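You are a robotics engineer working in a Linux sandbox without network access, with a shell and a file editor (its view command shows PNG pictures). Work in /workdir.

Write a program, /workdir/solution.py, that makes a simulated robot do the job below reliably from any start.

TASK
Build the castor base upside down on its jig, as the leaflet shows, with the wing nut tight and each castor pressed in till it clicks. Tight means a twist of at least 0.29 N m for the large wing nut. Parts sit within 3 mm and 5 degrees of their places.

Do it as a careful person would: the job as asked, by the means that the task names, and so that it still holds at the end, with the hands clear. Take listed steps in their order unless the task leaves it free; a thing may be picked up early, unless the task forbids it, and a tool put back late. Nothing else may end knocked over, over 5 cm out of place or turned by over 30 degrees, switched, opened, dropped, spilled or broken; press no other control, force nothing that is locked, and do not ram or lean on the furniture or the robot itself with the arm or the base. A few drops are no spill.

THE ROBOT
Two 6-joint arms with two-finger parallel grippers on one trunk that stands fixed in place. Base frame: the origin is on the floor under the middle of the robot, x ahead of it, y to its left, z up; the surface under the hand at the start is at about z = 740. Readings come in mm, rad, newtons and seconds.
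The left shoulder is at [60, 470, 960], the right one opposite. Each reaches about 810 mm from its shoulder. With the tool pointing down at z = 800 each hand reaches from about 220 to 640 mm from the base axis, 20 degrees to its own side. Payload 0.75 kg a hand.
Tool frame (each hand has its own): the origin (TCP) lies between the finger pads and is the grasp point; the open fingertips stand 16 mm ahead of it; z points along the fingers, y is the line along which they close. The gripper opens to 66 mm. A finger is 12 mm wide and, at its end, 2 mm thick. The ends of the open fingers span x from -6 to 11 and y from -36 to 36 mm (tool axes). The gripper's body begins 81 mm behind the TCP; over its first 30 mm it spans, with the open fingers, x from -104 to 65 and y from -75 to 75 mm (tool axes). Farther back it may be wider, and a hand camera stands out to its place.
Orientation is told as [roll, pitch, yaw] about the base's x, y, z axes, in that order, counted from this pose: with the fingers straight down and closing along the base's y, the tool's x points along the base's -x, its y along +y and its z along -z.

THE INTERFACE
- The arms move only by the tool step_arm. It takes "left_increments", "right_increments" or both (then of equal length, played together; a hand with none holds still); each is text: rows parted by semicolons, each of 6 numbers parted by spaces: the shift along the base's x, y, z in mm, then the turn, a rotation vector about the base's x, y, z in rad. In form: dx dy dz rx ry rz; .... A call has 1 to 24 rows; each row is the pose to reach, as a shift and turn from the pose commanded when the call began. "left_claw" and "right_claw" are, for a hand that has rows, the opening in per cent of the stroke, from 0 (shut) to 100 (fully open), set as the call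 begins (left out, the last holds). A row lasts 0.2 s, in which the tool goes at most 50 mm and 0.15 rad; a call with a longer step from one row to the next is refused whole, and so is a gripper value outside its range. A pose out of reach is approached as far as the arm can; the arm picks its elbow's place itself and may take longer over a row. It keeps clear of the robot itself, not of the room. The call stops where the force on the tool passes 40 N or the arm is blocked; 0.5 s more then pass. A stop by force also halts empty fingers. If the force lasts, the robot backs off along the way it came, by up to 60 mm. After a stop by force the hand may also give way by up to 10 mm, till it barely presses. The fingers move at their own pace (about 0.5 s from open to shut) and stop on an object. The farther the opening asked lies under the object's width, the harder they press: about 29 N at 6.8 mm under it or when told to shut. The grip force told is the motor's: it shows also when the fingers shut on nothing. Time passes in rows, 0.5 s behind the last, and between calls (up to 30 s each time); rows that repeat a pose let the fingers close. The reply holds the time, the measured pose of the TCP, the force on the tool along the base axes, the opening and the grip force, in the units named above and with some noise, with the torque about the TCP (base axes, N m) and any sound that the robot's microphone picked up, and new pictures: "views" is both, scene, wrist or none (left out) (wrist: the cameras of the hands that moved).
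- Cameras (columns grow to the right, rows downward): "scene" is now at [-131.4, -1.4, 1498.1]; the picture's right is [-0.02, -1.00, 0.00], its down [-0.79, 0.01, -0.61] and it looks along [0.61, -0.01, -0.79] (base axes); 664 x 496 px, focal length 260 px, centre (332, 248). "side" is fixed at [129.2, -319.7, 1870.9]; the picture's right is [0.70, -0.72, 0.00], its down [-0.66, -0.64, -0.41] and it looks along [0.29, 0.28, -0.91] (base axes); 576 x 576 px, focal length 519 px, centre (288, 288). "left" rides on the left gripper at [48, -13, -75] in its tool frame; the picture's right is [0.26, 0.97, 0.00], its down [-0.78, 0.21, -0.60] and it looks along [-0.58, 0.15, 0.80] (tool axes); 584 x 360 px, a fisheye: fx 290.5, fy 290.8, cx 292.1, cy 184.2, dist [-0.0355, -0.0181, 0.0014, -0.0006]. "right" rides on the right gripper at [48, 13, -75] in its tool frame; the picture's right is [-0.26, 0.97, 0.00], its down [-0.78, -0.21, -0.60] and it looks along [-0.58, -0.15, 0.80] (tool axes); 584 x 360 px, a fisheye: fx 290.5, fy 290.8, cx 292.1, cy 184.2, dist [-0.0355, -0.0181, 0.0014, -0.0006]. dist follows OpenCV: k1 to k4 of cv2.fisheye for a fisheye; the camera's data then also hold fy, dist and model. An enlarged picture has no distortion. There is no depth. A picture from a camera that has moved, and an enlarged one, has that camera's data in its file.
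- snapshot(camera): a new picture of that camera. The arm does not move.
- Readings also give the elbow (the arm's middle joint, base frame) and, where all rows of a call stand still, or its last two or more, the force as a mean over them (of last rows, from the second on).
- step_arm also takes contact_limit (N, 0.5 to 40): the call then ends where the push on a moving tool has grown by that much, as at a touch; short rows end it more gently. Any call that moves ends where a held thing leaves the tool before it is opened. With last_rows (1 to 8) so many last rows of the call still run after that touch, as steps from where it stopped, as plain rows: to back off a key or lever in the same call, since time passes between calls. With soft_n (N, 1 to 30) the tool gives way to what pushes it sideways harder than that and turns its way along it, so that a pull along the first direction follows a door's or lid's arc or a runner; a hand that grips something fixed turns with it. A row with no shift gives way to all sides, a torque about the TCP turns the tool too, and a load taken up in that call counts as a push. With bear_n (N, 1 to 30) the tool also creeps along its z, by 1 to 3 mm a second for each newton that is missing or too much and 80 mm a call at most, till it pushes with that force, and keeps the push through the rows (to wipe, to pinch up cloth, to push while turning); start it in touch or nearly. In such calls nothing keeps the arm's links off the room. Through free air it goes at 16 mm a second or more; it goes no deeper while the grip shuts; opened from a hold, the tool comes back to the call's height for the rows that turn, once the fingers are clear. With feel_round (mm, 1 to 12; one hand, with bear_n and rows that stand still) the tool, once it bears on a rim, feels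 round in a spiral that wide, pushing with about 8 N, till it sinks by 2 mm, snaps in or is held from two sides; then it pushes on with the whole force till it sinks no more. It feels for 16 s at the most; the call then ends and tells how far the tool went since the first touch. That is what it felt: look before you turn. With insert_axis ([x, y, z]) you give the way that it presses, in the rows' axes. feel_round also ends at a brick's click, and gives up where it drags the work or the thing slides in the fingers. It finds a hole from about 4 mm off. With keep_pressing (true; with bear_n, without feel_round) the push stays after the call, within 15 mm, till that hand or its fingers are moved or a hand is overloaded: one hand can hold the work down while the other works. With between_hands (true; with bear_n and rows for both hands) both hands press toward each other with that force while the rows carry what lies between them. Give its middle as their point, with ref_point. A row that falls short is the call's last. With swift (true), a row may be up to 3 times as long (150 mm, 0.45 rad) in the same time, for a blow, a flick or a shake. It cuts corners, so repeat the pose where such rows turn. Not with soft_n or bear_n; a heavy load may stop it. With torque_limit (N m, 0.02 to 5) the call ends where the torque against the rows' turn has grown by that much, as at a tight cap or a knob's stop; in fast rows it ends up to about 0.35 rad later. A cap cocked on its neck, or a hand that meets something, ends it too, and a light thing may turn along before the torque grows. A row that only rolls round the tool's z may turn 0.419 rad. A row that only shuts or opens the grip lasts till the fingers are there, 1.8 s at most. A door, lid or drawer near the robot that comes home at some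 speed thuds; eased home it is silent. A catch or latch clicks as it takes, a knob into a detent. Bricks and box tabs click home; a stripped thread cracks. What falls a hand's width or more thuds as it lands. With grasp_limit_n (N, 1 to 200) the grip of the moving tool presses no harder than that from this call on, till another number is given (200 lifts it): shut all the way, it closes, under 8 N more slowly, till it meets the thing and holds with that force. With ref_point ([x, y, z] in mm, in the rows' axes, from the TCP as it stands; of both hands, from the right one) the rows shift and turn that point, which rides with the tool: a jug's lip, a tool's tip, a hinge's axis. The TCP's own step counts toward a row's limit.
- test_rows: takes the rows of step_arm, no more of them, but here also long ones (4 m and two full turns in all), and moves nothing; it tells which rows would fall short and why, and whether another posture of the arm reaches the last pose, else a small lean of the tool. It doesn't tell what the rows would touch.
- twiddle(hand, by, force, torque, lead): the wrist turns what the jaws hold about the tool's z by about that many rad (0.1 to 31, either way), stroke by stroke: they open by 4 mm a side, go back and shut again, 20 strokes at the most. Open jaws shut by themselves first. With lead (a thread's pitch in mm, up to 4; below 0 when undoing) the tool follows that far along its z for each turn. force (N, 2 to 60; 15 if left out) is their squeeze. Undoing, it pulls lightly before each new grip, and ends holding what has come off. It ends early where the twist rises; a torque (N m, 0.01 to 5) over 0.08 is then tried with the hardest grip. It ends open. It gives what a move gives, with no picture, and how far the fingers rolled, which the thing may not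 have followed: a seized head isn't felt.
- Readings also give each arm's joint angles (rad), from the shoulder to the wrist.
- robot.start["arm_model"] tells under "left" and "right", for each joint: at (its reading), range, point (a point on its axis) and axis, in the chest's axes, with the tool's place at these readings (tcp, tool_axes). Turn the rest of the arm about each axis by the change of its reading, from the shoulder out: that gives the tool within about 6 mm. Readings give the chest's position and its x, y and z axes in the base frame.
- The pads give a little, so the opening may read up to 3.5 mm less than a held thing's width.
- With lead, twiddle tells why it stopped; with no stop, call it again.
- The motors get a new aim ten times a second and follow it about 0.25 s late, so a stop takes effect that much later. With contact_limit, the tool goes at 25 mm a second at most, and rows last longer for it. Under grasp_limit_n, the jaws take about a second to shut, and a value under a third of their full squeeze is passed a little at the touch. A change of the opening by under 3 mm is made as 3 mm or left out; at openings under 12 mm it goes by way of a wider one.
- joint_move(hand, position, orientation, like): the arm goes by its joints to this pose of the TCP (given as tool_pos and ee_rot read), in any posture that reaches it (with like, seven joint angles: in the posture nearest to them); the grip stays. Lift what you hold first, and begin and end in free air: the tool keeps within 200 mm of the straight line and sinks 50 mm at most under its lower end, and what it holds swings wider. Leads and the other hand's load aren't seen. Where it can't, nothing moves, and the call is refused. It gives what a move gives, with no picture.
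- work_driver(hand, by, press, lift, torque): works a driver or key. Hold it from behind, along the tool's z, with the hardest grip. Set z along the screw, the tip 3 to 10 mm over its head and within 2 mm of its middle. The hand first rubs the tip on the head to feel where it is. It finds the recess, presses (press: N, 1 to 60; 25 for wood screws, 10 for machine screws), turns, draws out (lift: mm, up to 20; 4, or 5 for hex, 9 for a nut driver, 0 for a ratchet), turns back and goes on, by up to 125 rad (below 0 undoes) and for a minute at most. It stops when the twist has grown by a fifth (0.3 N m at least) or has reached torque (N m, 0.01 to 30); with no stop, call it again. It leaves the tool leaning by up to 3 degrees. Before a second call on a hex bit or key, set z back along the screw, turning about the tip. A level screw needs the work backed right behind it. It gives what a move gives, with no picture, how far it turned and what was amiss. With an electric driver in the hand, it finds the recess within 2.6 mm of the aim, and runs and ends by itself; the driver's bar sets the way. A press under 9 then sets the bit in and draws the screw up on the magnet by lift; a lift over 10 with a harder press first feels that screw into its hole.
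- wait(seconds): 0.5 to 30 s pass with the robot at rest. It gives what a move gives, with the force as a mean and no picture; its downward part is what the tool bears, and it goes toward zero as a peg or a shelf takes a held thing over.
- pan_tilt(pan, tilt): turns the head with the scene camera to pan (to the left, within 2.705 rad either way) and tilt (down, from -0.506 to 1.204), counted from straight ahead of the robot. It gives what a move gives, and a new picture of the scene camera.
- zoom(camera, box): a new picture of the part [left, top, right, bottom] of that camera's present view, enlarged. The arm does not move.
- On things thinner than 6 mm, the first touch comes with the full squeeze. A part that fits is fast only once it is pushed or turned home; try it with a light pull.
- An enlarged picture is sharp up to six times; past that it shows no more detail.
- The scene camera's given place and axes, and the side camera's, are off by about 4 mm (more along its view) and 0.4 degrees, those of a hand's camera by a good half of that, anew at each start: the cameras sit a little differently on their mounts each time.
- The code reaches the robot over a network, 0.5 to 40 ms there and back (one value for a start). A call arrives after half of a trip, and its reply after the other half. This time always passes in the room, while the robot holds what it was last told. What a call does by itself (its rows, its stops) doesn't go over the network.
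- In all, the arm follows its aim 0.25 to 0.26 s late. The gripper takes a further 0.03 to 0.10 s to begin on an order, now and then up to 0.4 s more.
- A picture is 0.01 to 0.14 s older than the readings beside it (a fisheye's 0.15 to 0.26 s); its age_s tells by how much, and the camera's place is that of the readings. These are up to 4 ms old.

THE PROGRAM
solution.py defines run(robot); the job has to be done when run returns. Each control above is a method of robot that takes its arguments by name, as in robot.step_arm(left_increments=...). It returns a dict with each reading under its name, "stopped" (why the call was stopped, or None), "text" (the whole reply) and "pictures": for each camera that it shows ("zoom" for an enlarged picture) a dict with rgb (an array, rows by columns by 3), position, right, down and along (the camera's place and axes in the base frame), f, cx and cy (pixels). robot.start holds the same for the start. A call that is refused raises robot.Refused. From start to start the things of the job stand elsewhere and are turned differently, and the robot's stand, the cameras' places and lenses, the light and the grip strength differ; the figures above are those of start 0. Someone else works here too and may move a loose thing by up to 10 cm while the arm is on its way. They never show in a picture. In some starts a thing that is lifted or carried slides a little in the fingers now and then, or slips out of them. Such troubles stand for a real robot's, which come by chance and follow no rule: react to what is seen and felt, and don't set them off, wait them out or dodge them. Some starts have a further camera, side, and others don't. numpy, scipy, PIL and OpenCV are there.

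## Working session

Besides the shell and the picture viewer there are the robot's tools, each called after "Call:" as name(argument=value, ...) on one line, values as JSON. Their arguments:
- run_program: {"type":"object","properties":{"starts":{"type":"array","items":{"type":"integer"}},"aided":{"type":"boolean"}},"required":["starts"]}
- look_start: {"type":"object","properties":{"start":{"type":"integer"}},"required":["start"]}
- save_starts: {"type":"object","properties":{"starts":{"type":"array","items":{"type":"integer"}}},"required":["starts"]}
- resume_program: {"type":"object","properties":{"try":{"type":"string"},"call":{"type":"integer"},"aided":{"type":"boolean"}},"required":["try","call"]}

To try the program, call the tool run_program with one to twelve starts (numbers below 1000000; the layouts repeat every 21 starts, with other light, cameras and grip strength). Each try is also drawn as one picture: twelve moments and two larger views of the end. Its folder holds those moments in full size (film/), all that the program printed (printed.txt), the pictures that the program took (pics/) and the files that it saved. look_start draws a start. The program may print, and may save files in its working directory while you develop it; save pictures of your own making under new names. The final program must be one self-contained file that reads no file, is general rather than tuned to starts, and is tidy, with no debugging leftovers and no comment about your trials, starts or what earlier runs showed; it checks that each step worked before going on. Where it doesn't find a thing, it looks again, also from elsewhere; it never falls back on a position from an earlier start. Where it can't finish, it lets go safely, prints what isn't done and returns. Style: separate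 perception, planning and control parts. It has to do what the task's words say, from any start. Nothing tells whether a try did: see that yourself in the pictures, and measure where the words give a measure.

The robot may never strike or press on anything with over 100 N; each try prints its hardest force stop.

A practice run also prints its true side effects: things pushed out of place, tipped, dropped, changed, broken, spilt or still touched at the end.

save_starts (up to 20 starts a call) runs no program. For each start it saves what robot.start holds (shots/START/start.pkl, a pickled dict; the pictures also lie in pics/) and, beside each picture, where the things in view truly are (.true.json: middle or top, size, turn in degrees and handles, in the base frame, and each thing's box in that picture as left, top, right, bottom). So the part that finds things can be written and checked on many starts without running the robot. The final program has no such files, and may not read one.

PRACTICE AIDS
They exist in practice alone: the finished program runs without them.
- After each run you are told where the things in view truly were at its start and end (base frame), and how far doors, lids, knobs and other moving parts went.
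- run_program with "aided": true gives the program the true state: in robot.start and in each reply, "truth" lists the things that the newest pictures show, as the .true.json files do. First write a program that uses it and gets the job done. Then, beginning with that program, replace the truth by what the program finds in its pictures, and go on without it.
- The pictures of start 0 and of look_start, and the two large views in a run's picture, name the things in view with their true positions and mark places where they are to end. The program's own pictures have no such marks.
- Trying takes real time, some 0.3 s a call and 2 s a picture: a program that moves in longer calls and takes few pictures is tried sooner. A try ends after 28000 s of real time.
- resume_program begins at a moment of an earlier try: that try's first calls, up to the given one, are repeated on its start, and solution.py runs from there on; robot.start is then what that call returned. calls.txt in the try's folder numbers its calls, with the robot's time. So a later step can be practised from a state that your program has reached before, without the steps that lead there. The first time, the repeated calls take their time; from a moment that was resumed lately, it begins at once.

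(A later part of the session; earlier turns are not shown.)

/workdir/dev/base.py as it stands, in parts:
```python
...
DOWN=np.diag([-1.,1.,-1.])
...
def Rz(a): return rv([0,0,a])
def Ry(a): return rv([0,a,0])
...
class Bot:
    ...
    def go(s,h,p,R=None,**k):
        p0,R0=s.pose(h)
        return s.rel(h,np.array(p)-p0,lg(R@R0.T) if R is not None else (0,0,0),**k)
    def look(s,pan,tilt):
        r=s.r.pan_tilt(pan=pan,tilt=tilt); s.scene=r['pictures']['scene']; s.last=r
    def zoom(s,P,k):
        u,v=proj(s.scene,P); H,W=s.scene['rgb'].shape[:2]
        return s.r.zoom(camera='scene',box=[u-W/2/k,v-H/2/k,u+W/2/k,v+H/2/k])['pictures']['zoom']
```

View /workdir/viz/a.png

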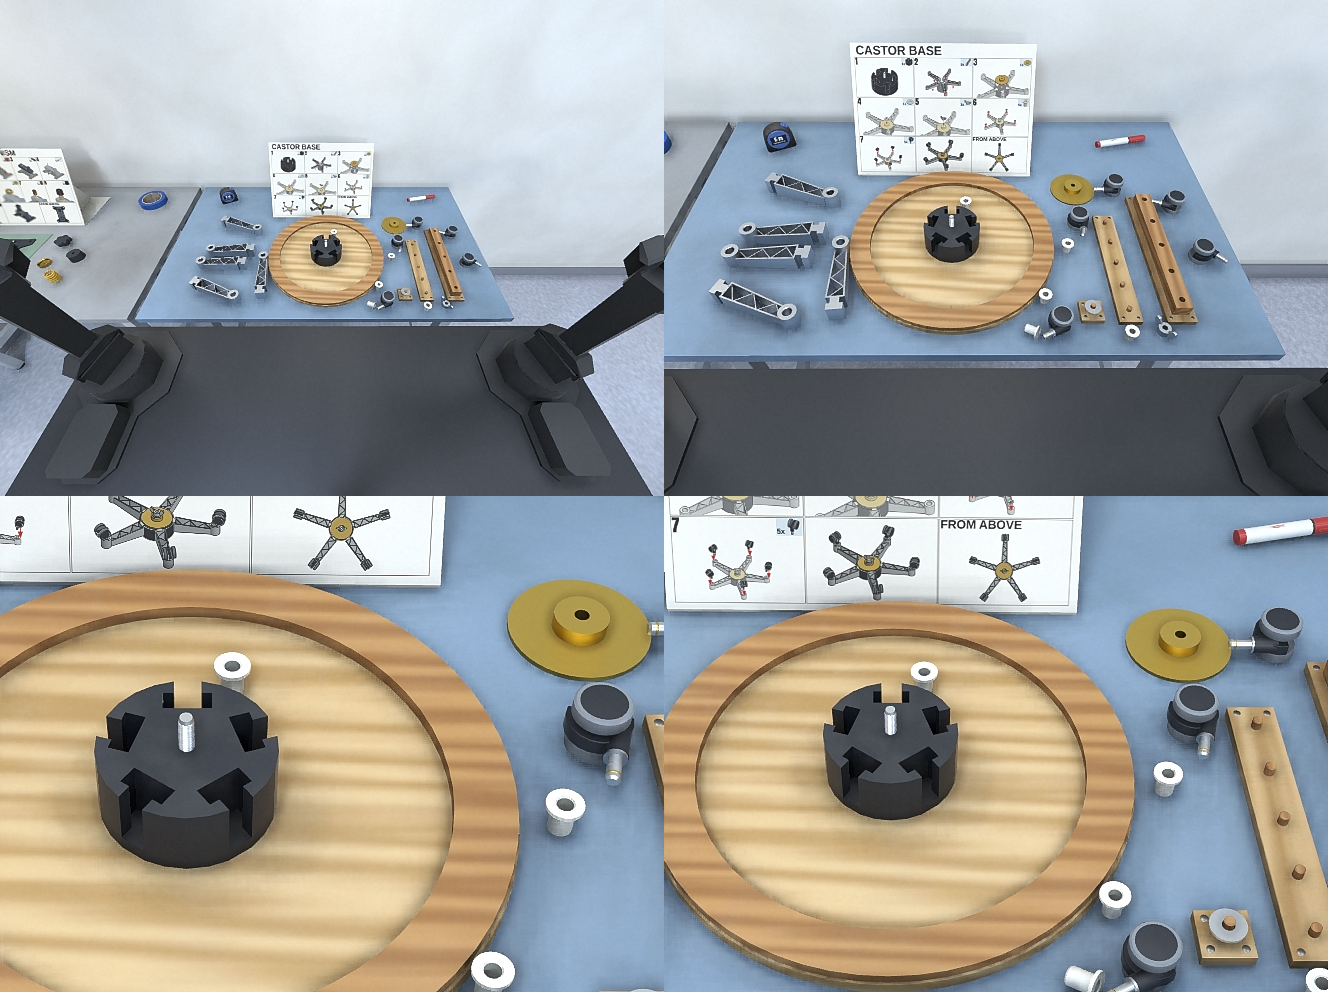

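View /workdir/viz/b.png

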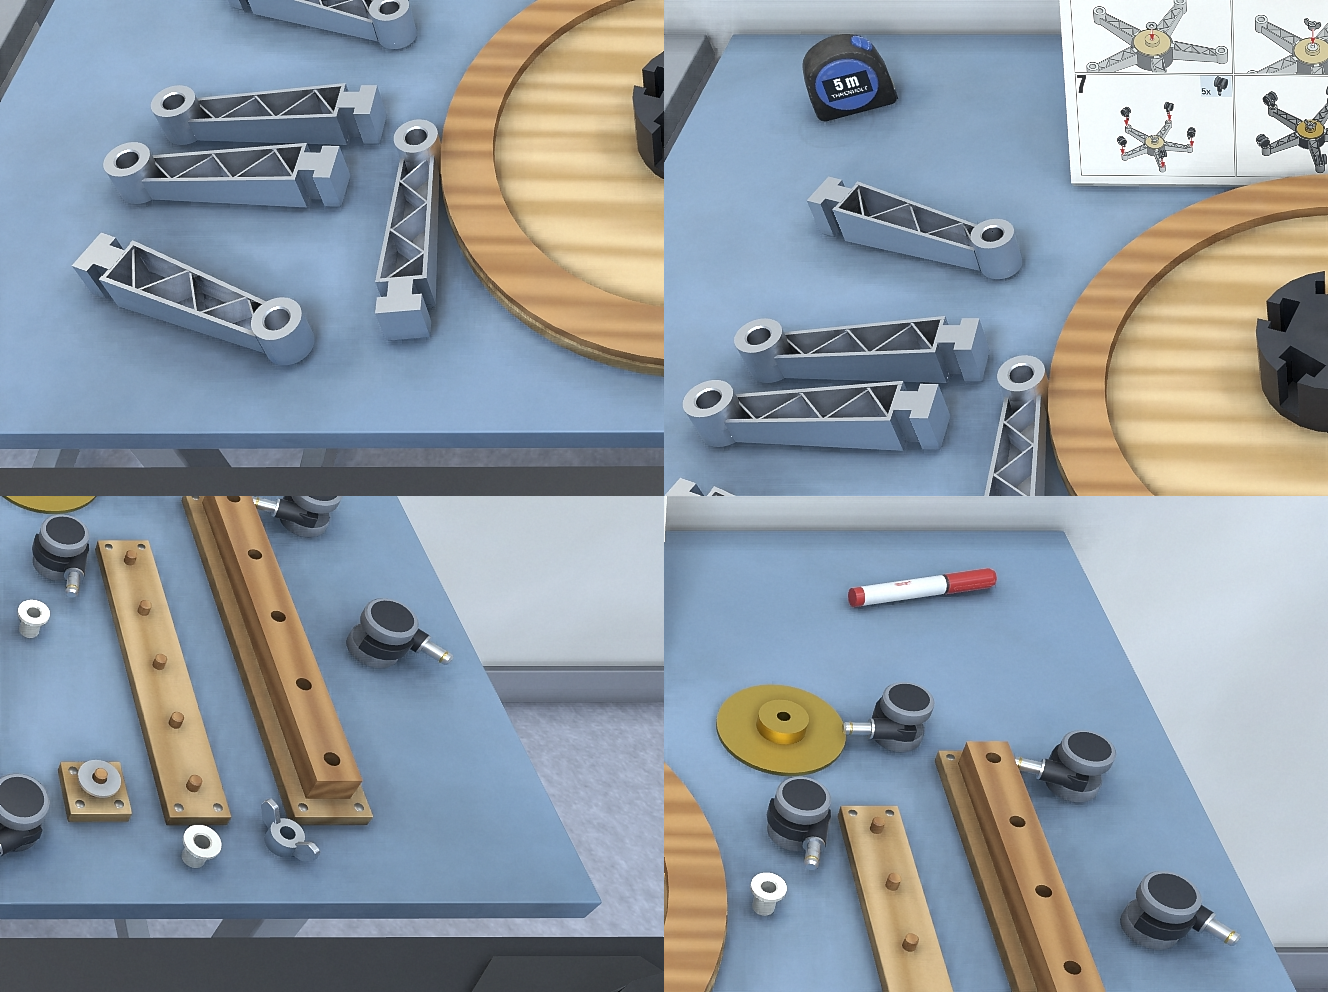

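```bash
cd /workdir; cat > dev/tools.py <<'E'
import numpy as np, cv2, json, glob, os
from PIL import Image
np.set_printoptions(precision=3,suppress=True,linewidth=170)
def load(f):
    f=f[:-4] if f.endswith('.png') else f
    c=json.load(open(f+'.json'))
    for k in('position','right','down','along'): c[k]=np.array(c[k])
    c['rgb']=np.array(Image.open(f+'.png').convert('RGB')); return c
def pics(run): return [f for f in sorted(glob.glob(f'/workdir/runs/{run}/pics/*.png')) if not os.path.basename(f).startswith('000')]
def proj(c,P):
    d=np.asarray(P,float)-c['position']; z=d@c['along']
    return np.stack([c['cx']+c['f']*(d@c['right'])/z,c['cy']+c['f']*(d@c['down'])/z],-1)
def back(c,uv,z):
    uv=np.asarray(uv,float)
    d=c['along']+(uv[...,:1]-c['cx'])/c['f']*c['right']+(uv[...,1:]-c['cy'])/c['f']*c['down']
    return c['position']+d*((z-c['position'][2])/d[...,2:])
def rect(c,ctr,yaw,hw,hh,s=5,grid=10,gamma=1):
    xs=np.arange(-hw*s,hw*s)/s; ys=-np.arange(-hh*s,hh*s)/s
    X,Y=np.meshgrid(xs,ys); a=np.radians(yaw)
    P=np.stack([ctr[0]+X*np.cos(a)-Y*np.sin(a),ctr[1]+X*np.sin(a)+Y*np.cos(a),X*0+ctr[2]],-1)
    uv=(proj(c,P)-.5).astype(np.float32)
    im=cv2.remap(c['rgb'],uv[...,0],uv[...,1],cv2.INTER_CUBIC)
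    im=(255*(im/255.)**gamma).astype(np.uint8)
    if grid:
        for x in range(-(hw//grid)*grid,hw,grid):
            for y in range(-(hh//grid)*grid,hh,grid):
                cv2.circle(im,(int((x+hw)*s),int((hh-y)*s)),2 if x*y==0 else 1,(255,0,0),-1)
    return im
def tile(ims,n,f):
    H=max(i.shape[0] for i in ims);W=max(i.shape[1] for i in ims)
    out=np.zeros((H*((len(ims)+n-1)//n),W*n,3),np.uint8)
    for k,i in enumerate(ims): out[k//n*H:k//n*H+i.shape[0],k%n*W:k%n*W+i.shape[1]]=i
    Image.fromarray(out).save(f if '/' in f else '/workdir/viz/'+f)
E
cat > dev/e_cal.py <<'E'
def camzoom(b,h,box): return b.r.zoom(camera=h,box=box)['pictures']['zoom']
def run(robot):
    b=Bot(robot); log=[]
    b.go('left',[300,420,1050],DOWN)
    b.look(0,0.85)
    h='right'
    def R(az,tilt,roll): return Rz(az)@Ry(-tilt)@DOWN@Rz(roll)
    az=np.arctan2(490,420)
    for p,Rr in [([410,-60,920],R(az,0,0)),([440,-30,900],R(az,.35,0)),([330,-160,880],R(az,0,0)),([420,-480,830],R(0,0,0)),([300,-370,810],R(0,0,0)),([330,-250,820],R(0,0,0)),([490,-250,820],R(0.3,0,0)),([620,-270,830],R(0.3,0.2,0))]:
        b.go(h,p,Rr); b.go(h,p,Rr)
        camzoom(b,h,[0,0,584,360]); camzoom(b,h,[146,30,438,210])
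        b.zoom(np.array(p)+[0,0,60],5)
        log.append({k:v for k,v in b.last.items() if k!='pictures'})
    h='left'
    for p,Rr in [([440,390,830],R(0,0,0)),([380,240,840],R(-.5,0,0)),([400,100,900],R(-.7,0,0)),([400,100,950],R(-.7,1.57,0)),([400,100,950],R(-.7,1.57,1.57))]:
        b.go(h,p,Rr); b.go(h,p,Rr)
        camzoom(b,h,[0,0,584,360]); camzoom(b,h,[146,30,438,210])
        b.zoom(np.array(p)-Rr[:,2]*70,5)
        log.append({k:v for k,v in b.last.items() if k!='pictures'})
    pickle.dump(log,open('log.pkl','wb'))
E
cat dev/base.py dev/e_cal.py > solution.py
python3 - <<'E'
import sys;sys.path.insert(0,'/workdir/dev')
from tools import *
c=load('/workdir/runs/002_start0/pics/009_zoom');h=load('/workdir/runs/002_start0/pics/006_zoom');h2=load('/workdir/runs/003_start0/pics/009_zoom')
tile([rect(c,[338,379,780],-111,100,30,7),rect(c,[405,237,780],5,100,30,7),np.hstack([rect(h,[480,20,804],0,70,70,5,gamma=.5),rect(h2,[480,20,804],0,70,70,5,gamma=.5)])[:,:]],1,'a.png')
E
```

```text
(no output)
```

Call:
run_program(starts=[0])

```text
start 0: the program ran to its end; ended at 44 s after 67 calls; force stops 0; side effects: none; picture: runs/004_start0/film.png
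truly, at the start (base frame, mm): stool leg middle [405.0, 237.0, 760.0], turned 5.0 degrees; castor bush middle [279.0, -311.0, 752.0], turned 180.0 degrees; stool leg middle [338.0, 379.0, 760.0], turned -111.0 degrees; castor bush middle [358.0, -165.0, 752.0], turned -89.0 degrees; stool leg middle [452.0, 390.0, 760.0], turned 89.0 degrees; castor bush middle [290.0, -134.0, 750.0], turned -36.0 degrees; stool leg middle [514.0, 373.0, 760.0], turned 90.0 degrees; castor bush middle [597.0, -15.0, 764.0], turned 129.0 degrees; stool leg middle [646.0, 360.0, 760.0], turned -109.0 degrees; castor bush middle [484.0, -227.0, 752.0], turned 160.0 degrees; clamp disc middle [670.0, -269.0, 748.0], turned -97.0 degrees; clamp washer middle [330.0, -250.0, 763.0], turned -90.0 degrees; stool castor middle [293.0, -167.0, 761.0], turned 28.0 degrees; stool castor middle [663.0, -341.0, 761.0], turned -1.0 degrees; stool castor middle [448.0, -515.0, 761.0], turned 132.0 degrees; stool castor middle [536.0, -255.0, 761.0], turned 74.0 degrees
truly, at the end (base frame, mm): stool leg middle [405.0, 237.0, 760.0], turned 5.0 degrees; castor bush middle [279.0, -311.0, 752.0], turned 180.0 degrees; stool leg middle [338.0, 379.0, 760.0], turned -111.0 degrees; castor bush middle [358.0, -165.0, 752.0], turned -89.0 degrees; stool leg middle [452.0, 390.0, 760.0], turned 89.0 degrees; castor bush middle [290.0, -134.0, 750.0], turned -36.0 degrees; stool leg middle [514.0, 373.0, 760.0], turned 90.0 degrees; castor bush middle [597.0, -15.0, 764.0], turned 129.0 degrees; stool leg middle [646.0, 360.0, 760.0], turned -109.0 degrees; castor bush middle [484.0, -227.0, 752.0], turned 160.0 degrees; clamp disc middle [670.0, -269.0, 748.0], turned -97.0 degrees; clamp washer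 middle [330.0, -250.0, 763.0], turned -90.0 degrees; stool castor middle [293.0, -167.0, 761.0], turned 28.0 degrees; stool castor middle [663.0, -341.0, 761.0], turned -1.0 degrees; stool castor middle [448.0, -515.0, 761.0], turned 132.0 degrees; stool castor middle [536.0, -255.0, 761.0], turned 74.0 degrees
```

View /workdir/viz/a.png

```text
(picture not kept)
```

```bash
cd /workdir; ls runs/004_start0; python3 - <<'E'
import sys;sys.path.insert(0,'/workdir/dev')
from tools import *
fs=pics('004_start0')[1:]
cs=[load(f) for f in fs]
for f,c in list(zip(fs,cs))[:4]: print(f[-12:],c['rgb'].shape,c['f'],c['cx'],c['cy'],c['age_s'],c['along'],[k for k in c if k not in('position','right','down','along','f','cx','cy','age_s','rgb')])
tile([c['rgb'] for i,c in enumerate(cs[:18]) if i%3<2],3,'a.png')
tile([c['rgb'] for i,c in enumerate(cs) if i%3==2 and i//3 in (1,3,5,10,11,12)],3,'b.png')
E
```

```text
calls.txt
film
film.png
log.pkl
pics
printed.txt
solution.py
005_zoom.png (584, 584, 3) 136.2 291.8 291.8 0.206 [ 0.483  0.344 -0.805] []
006_zoom.png (584, 584, 3) 455.9 292.0 423.4 0.203 [ 0.483  0.344 -0.805] []
007_zoom.png (496, 664, 3) 1298.1 227.0 353.0 0.08 [ 0.659  0.001 -0.752] []
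011_zoom.png (584, 584, 3) 136.2 291.8 291.8 0.203 [ 0.648  0.526 -0.551] []
```

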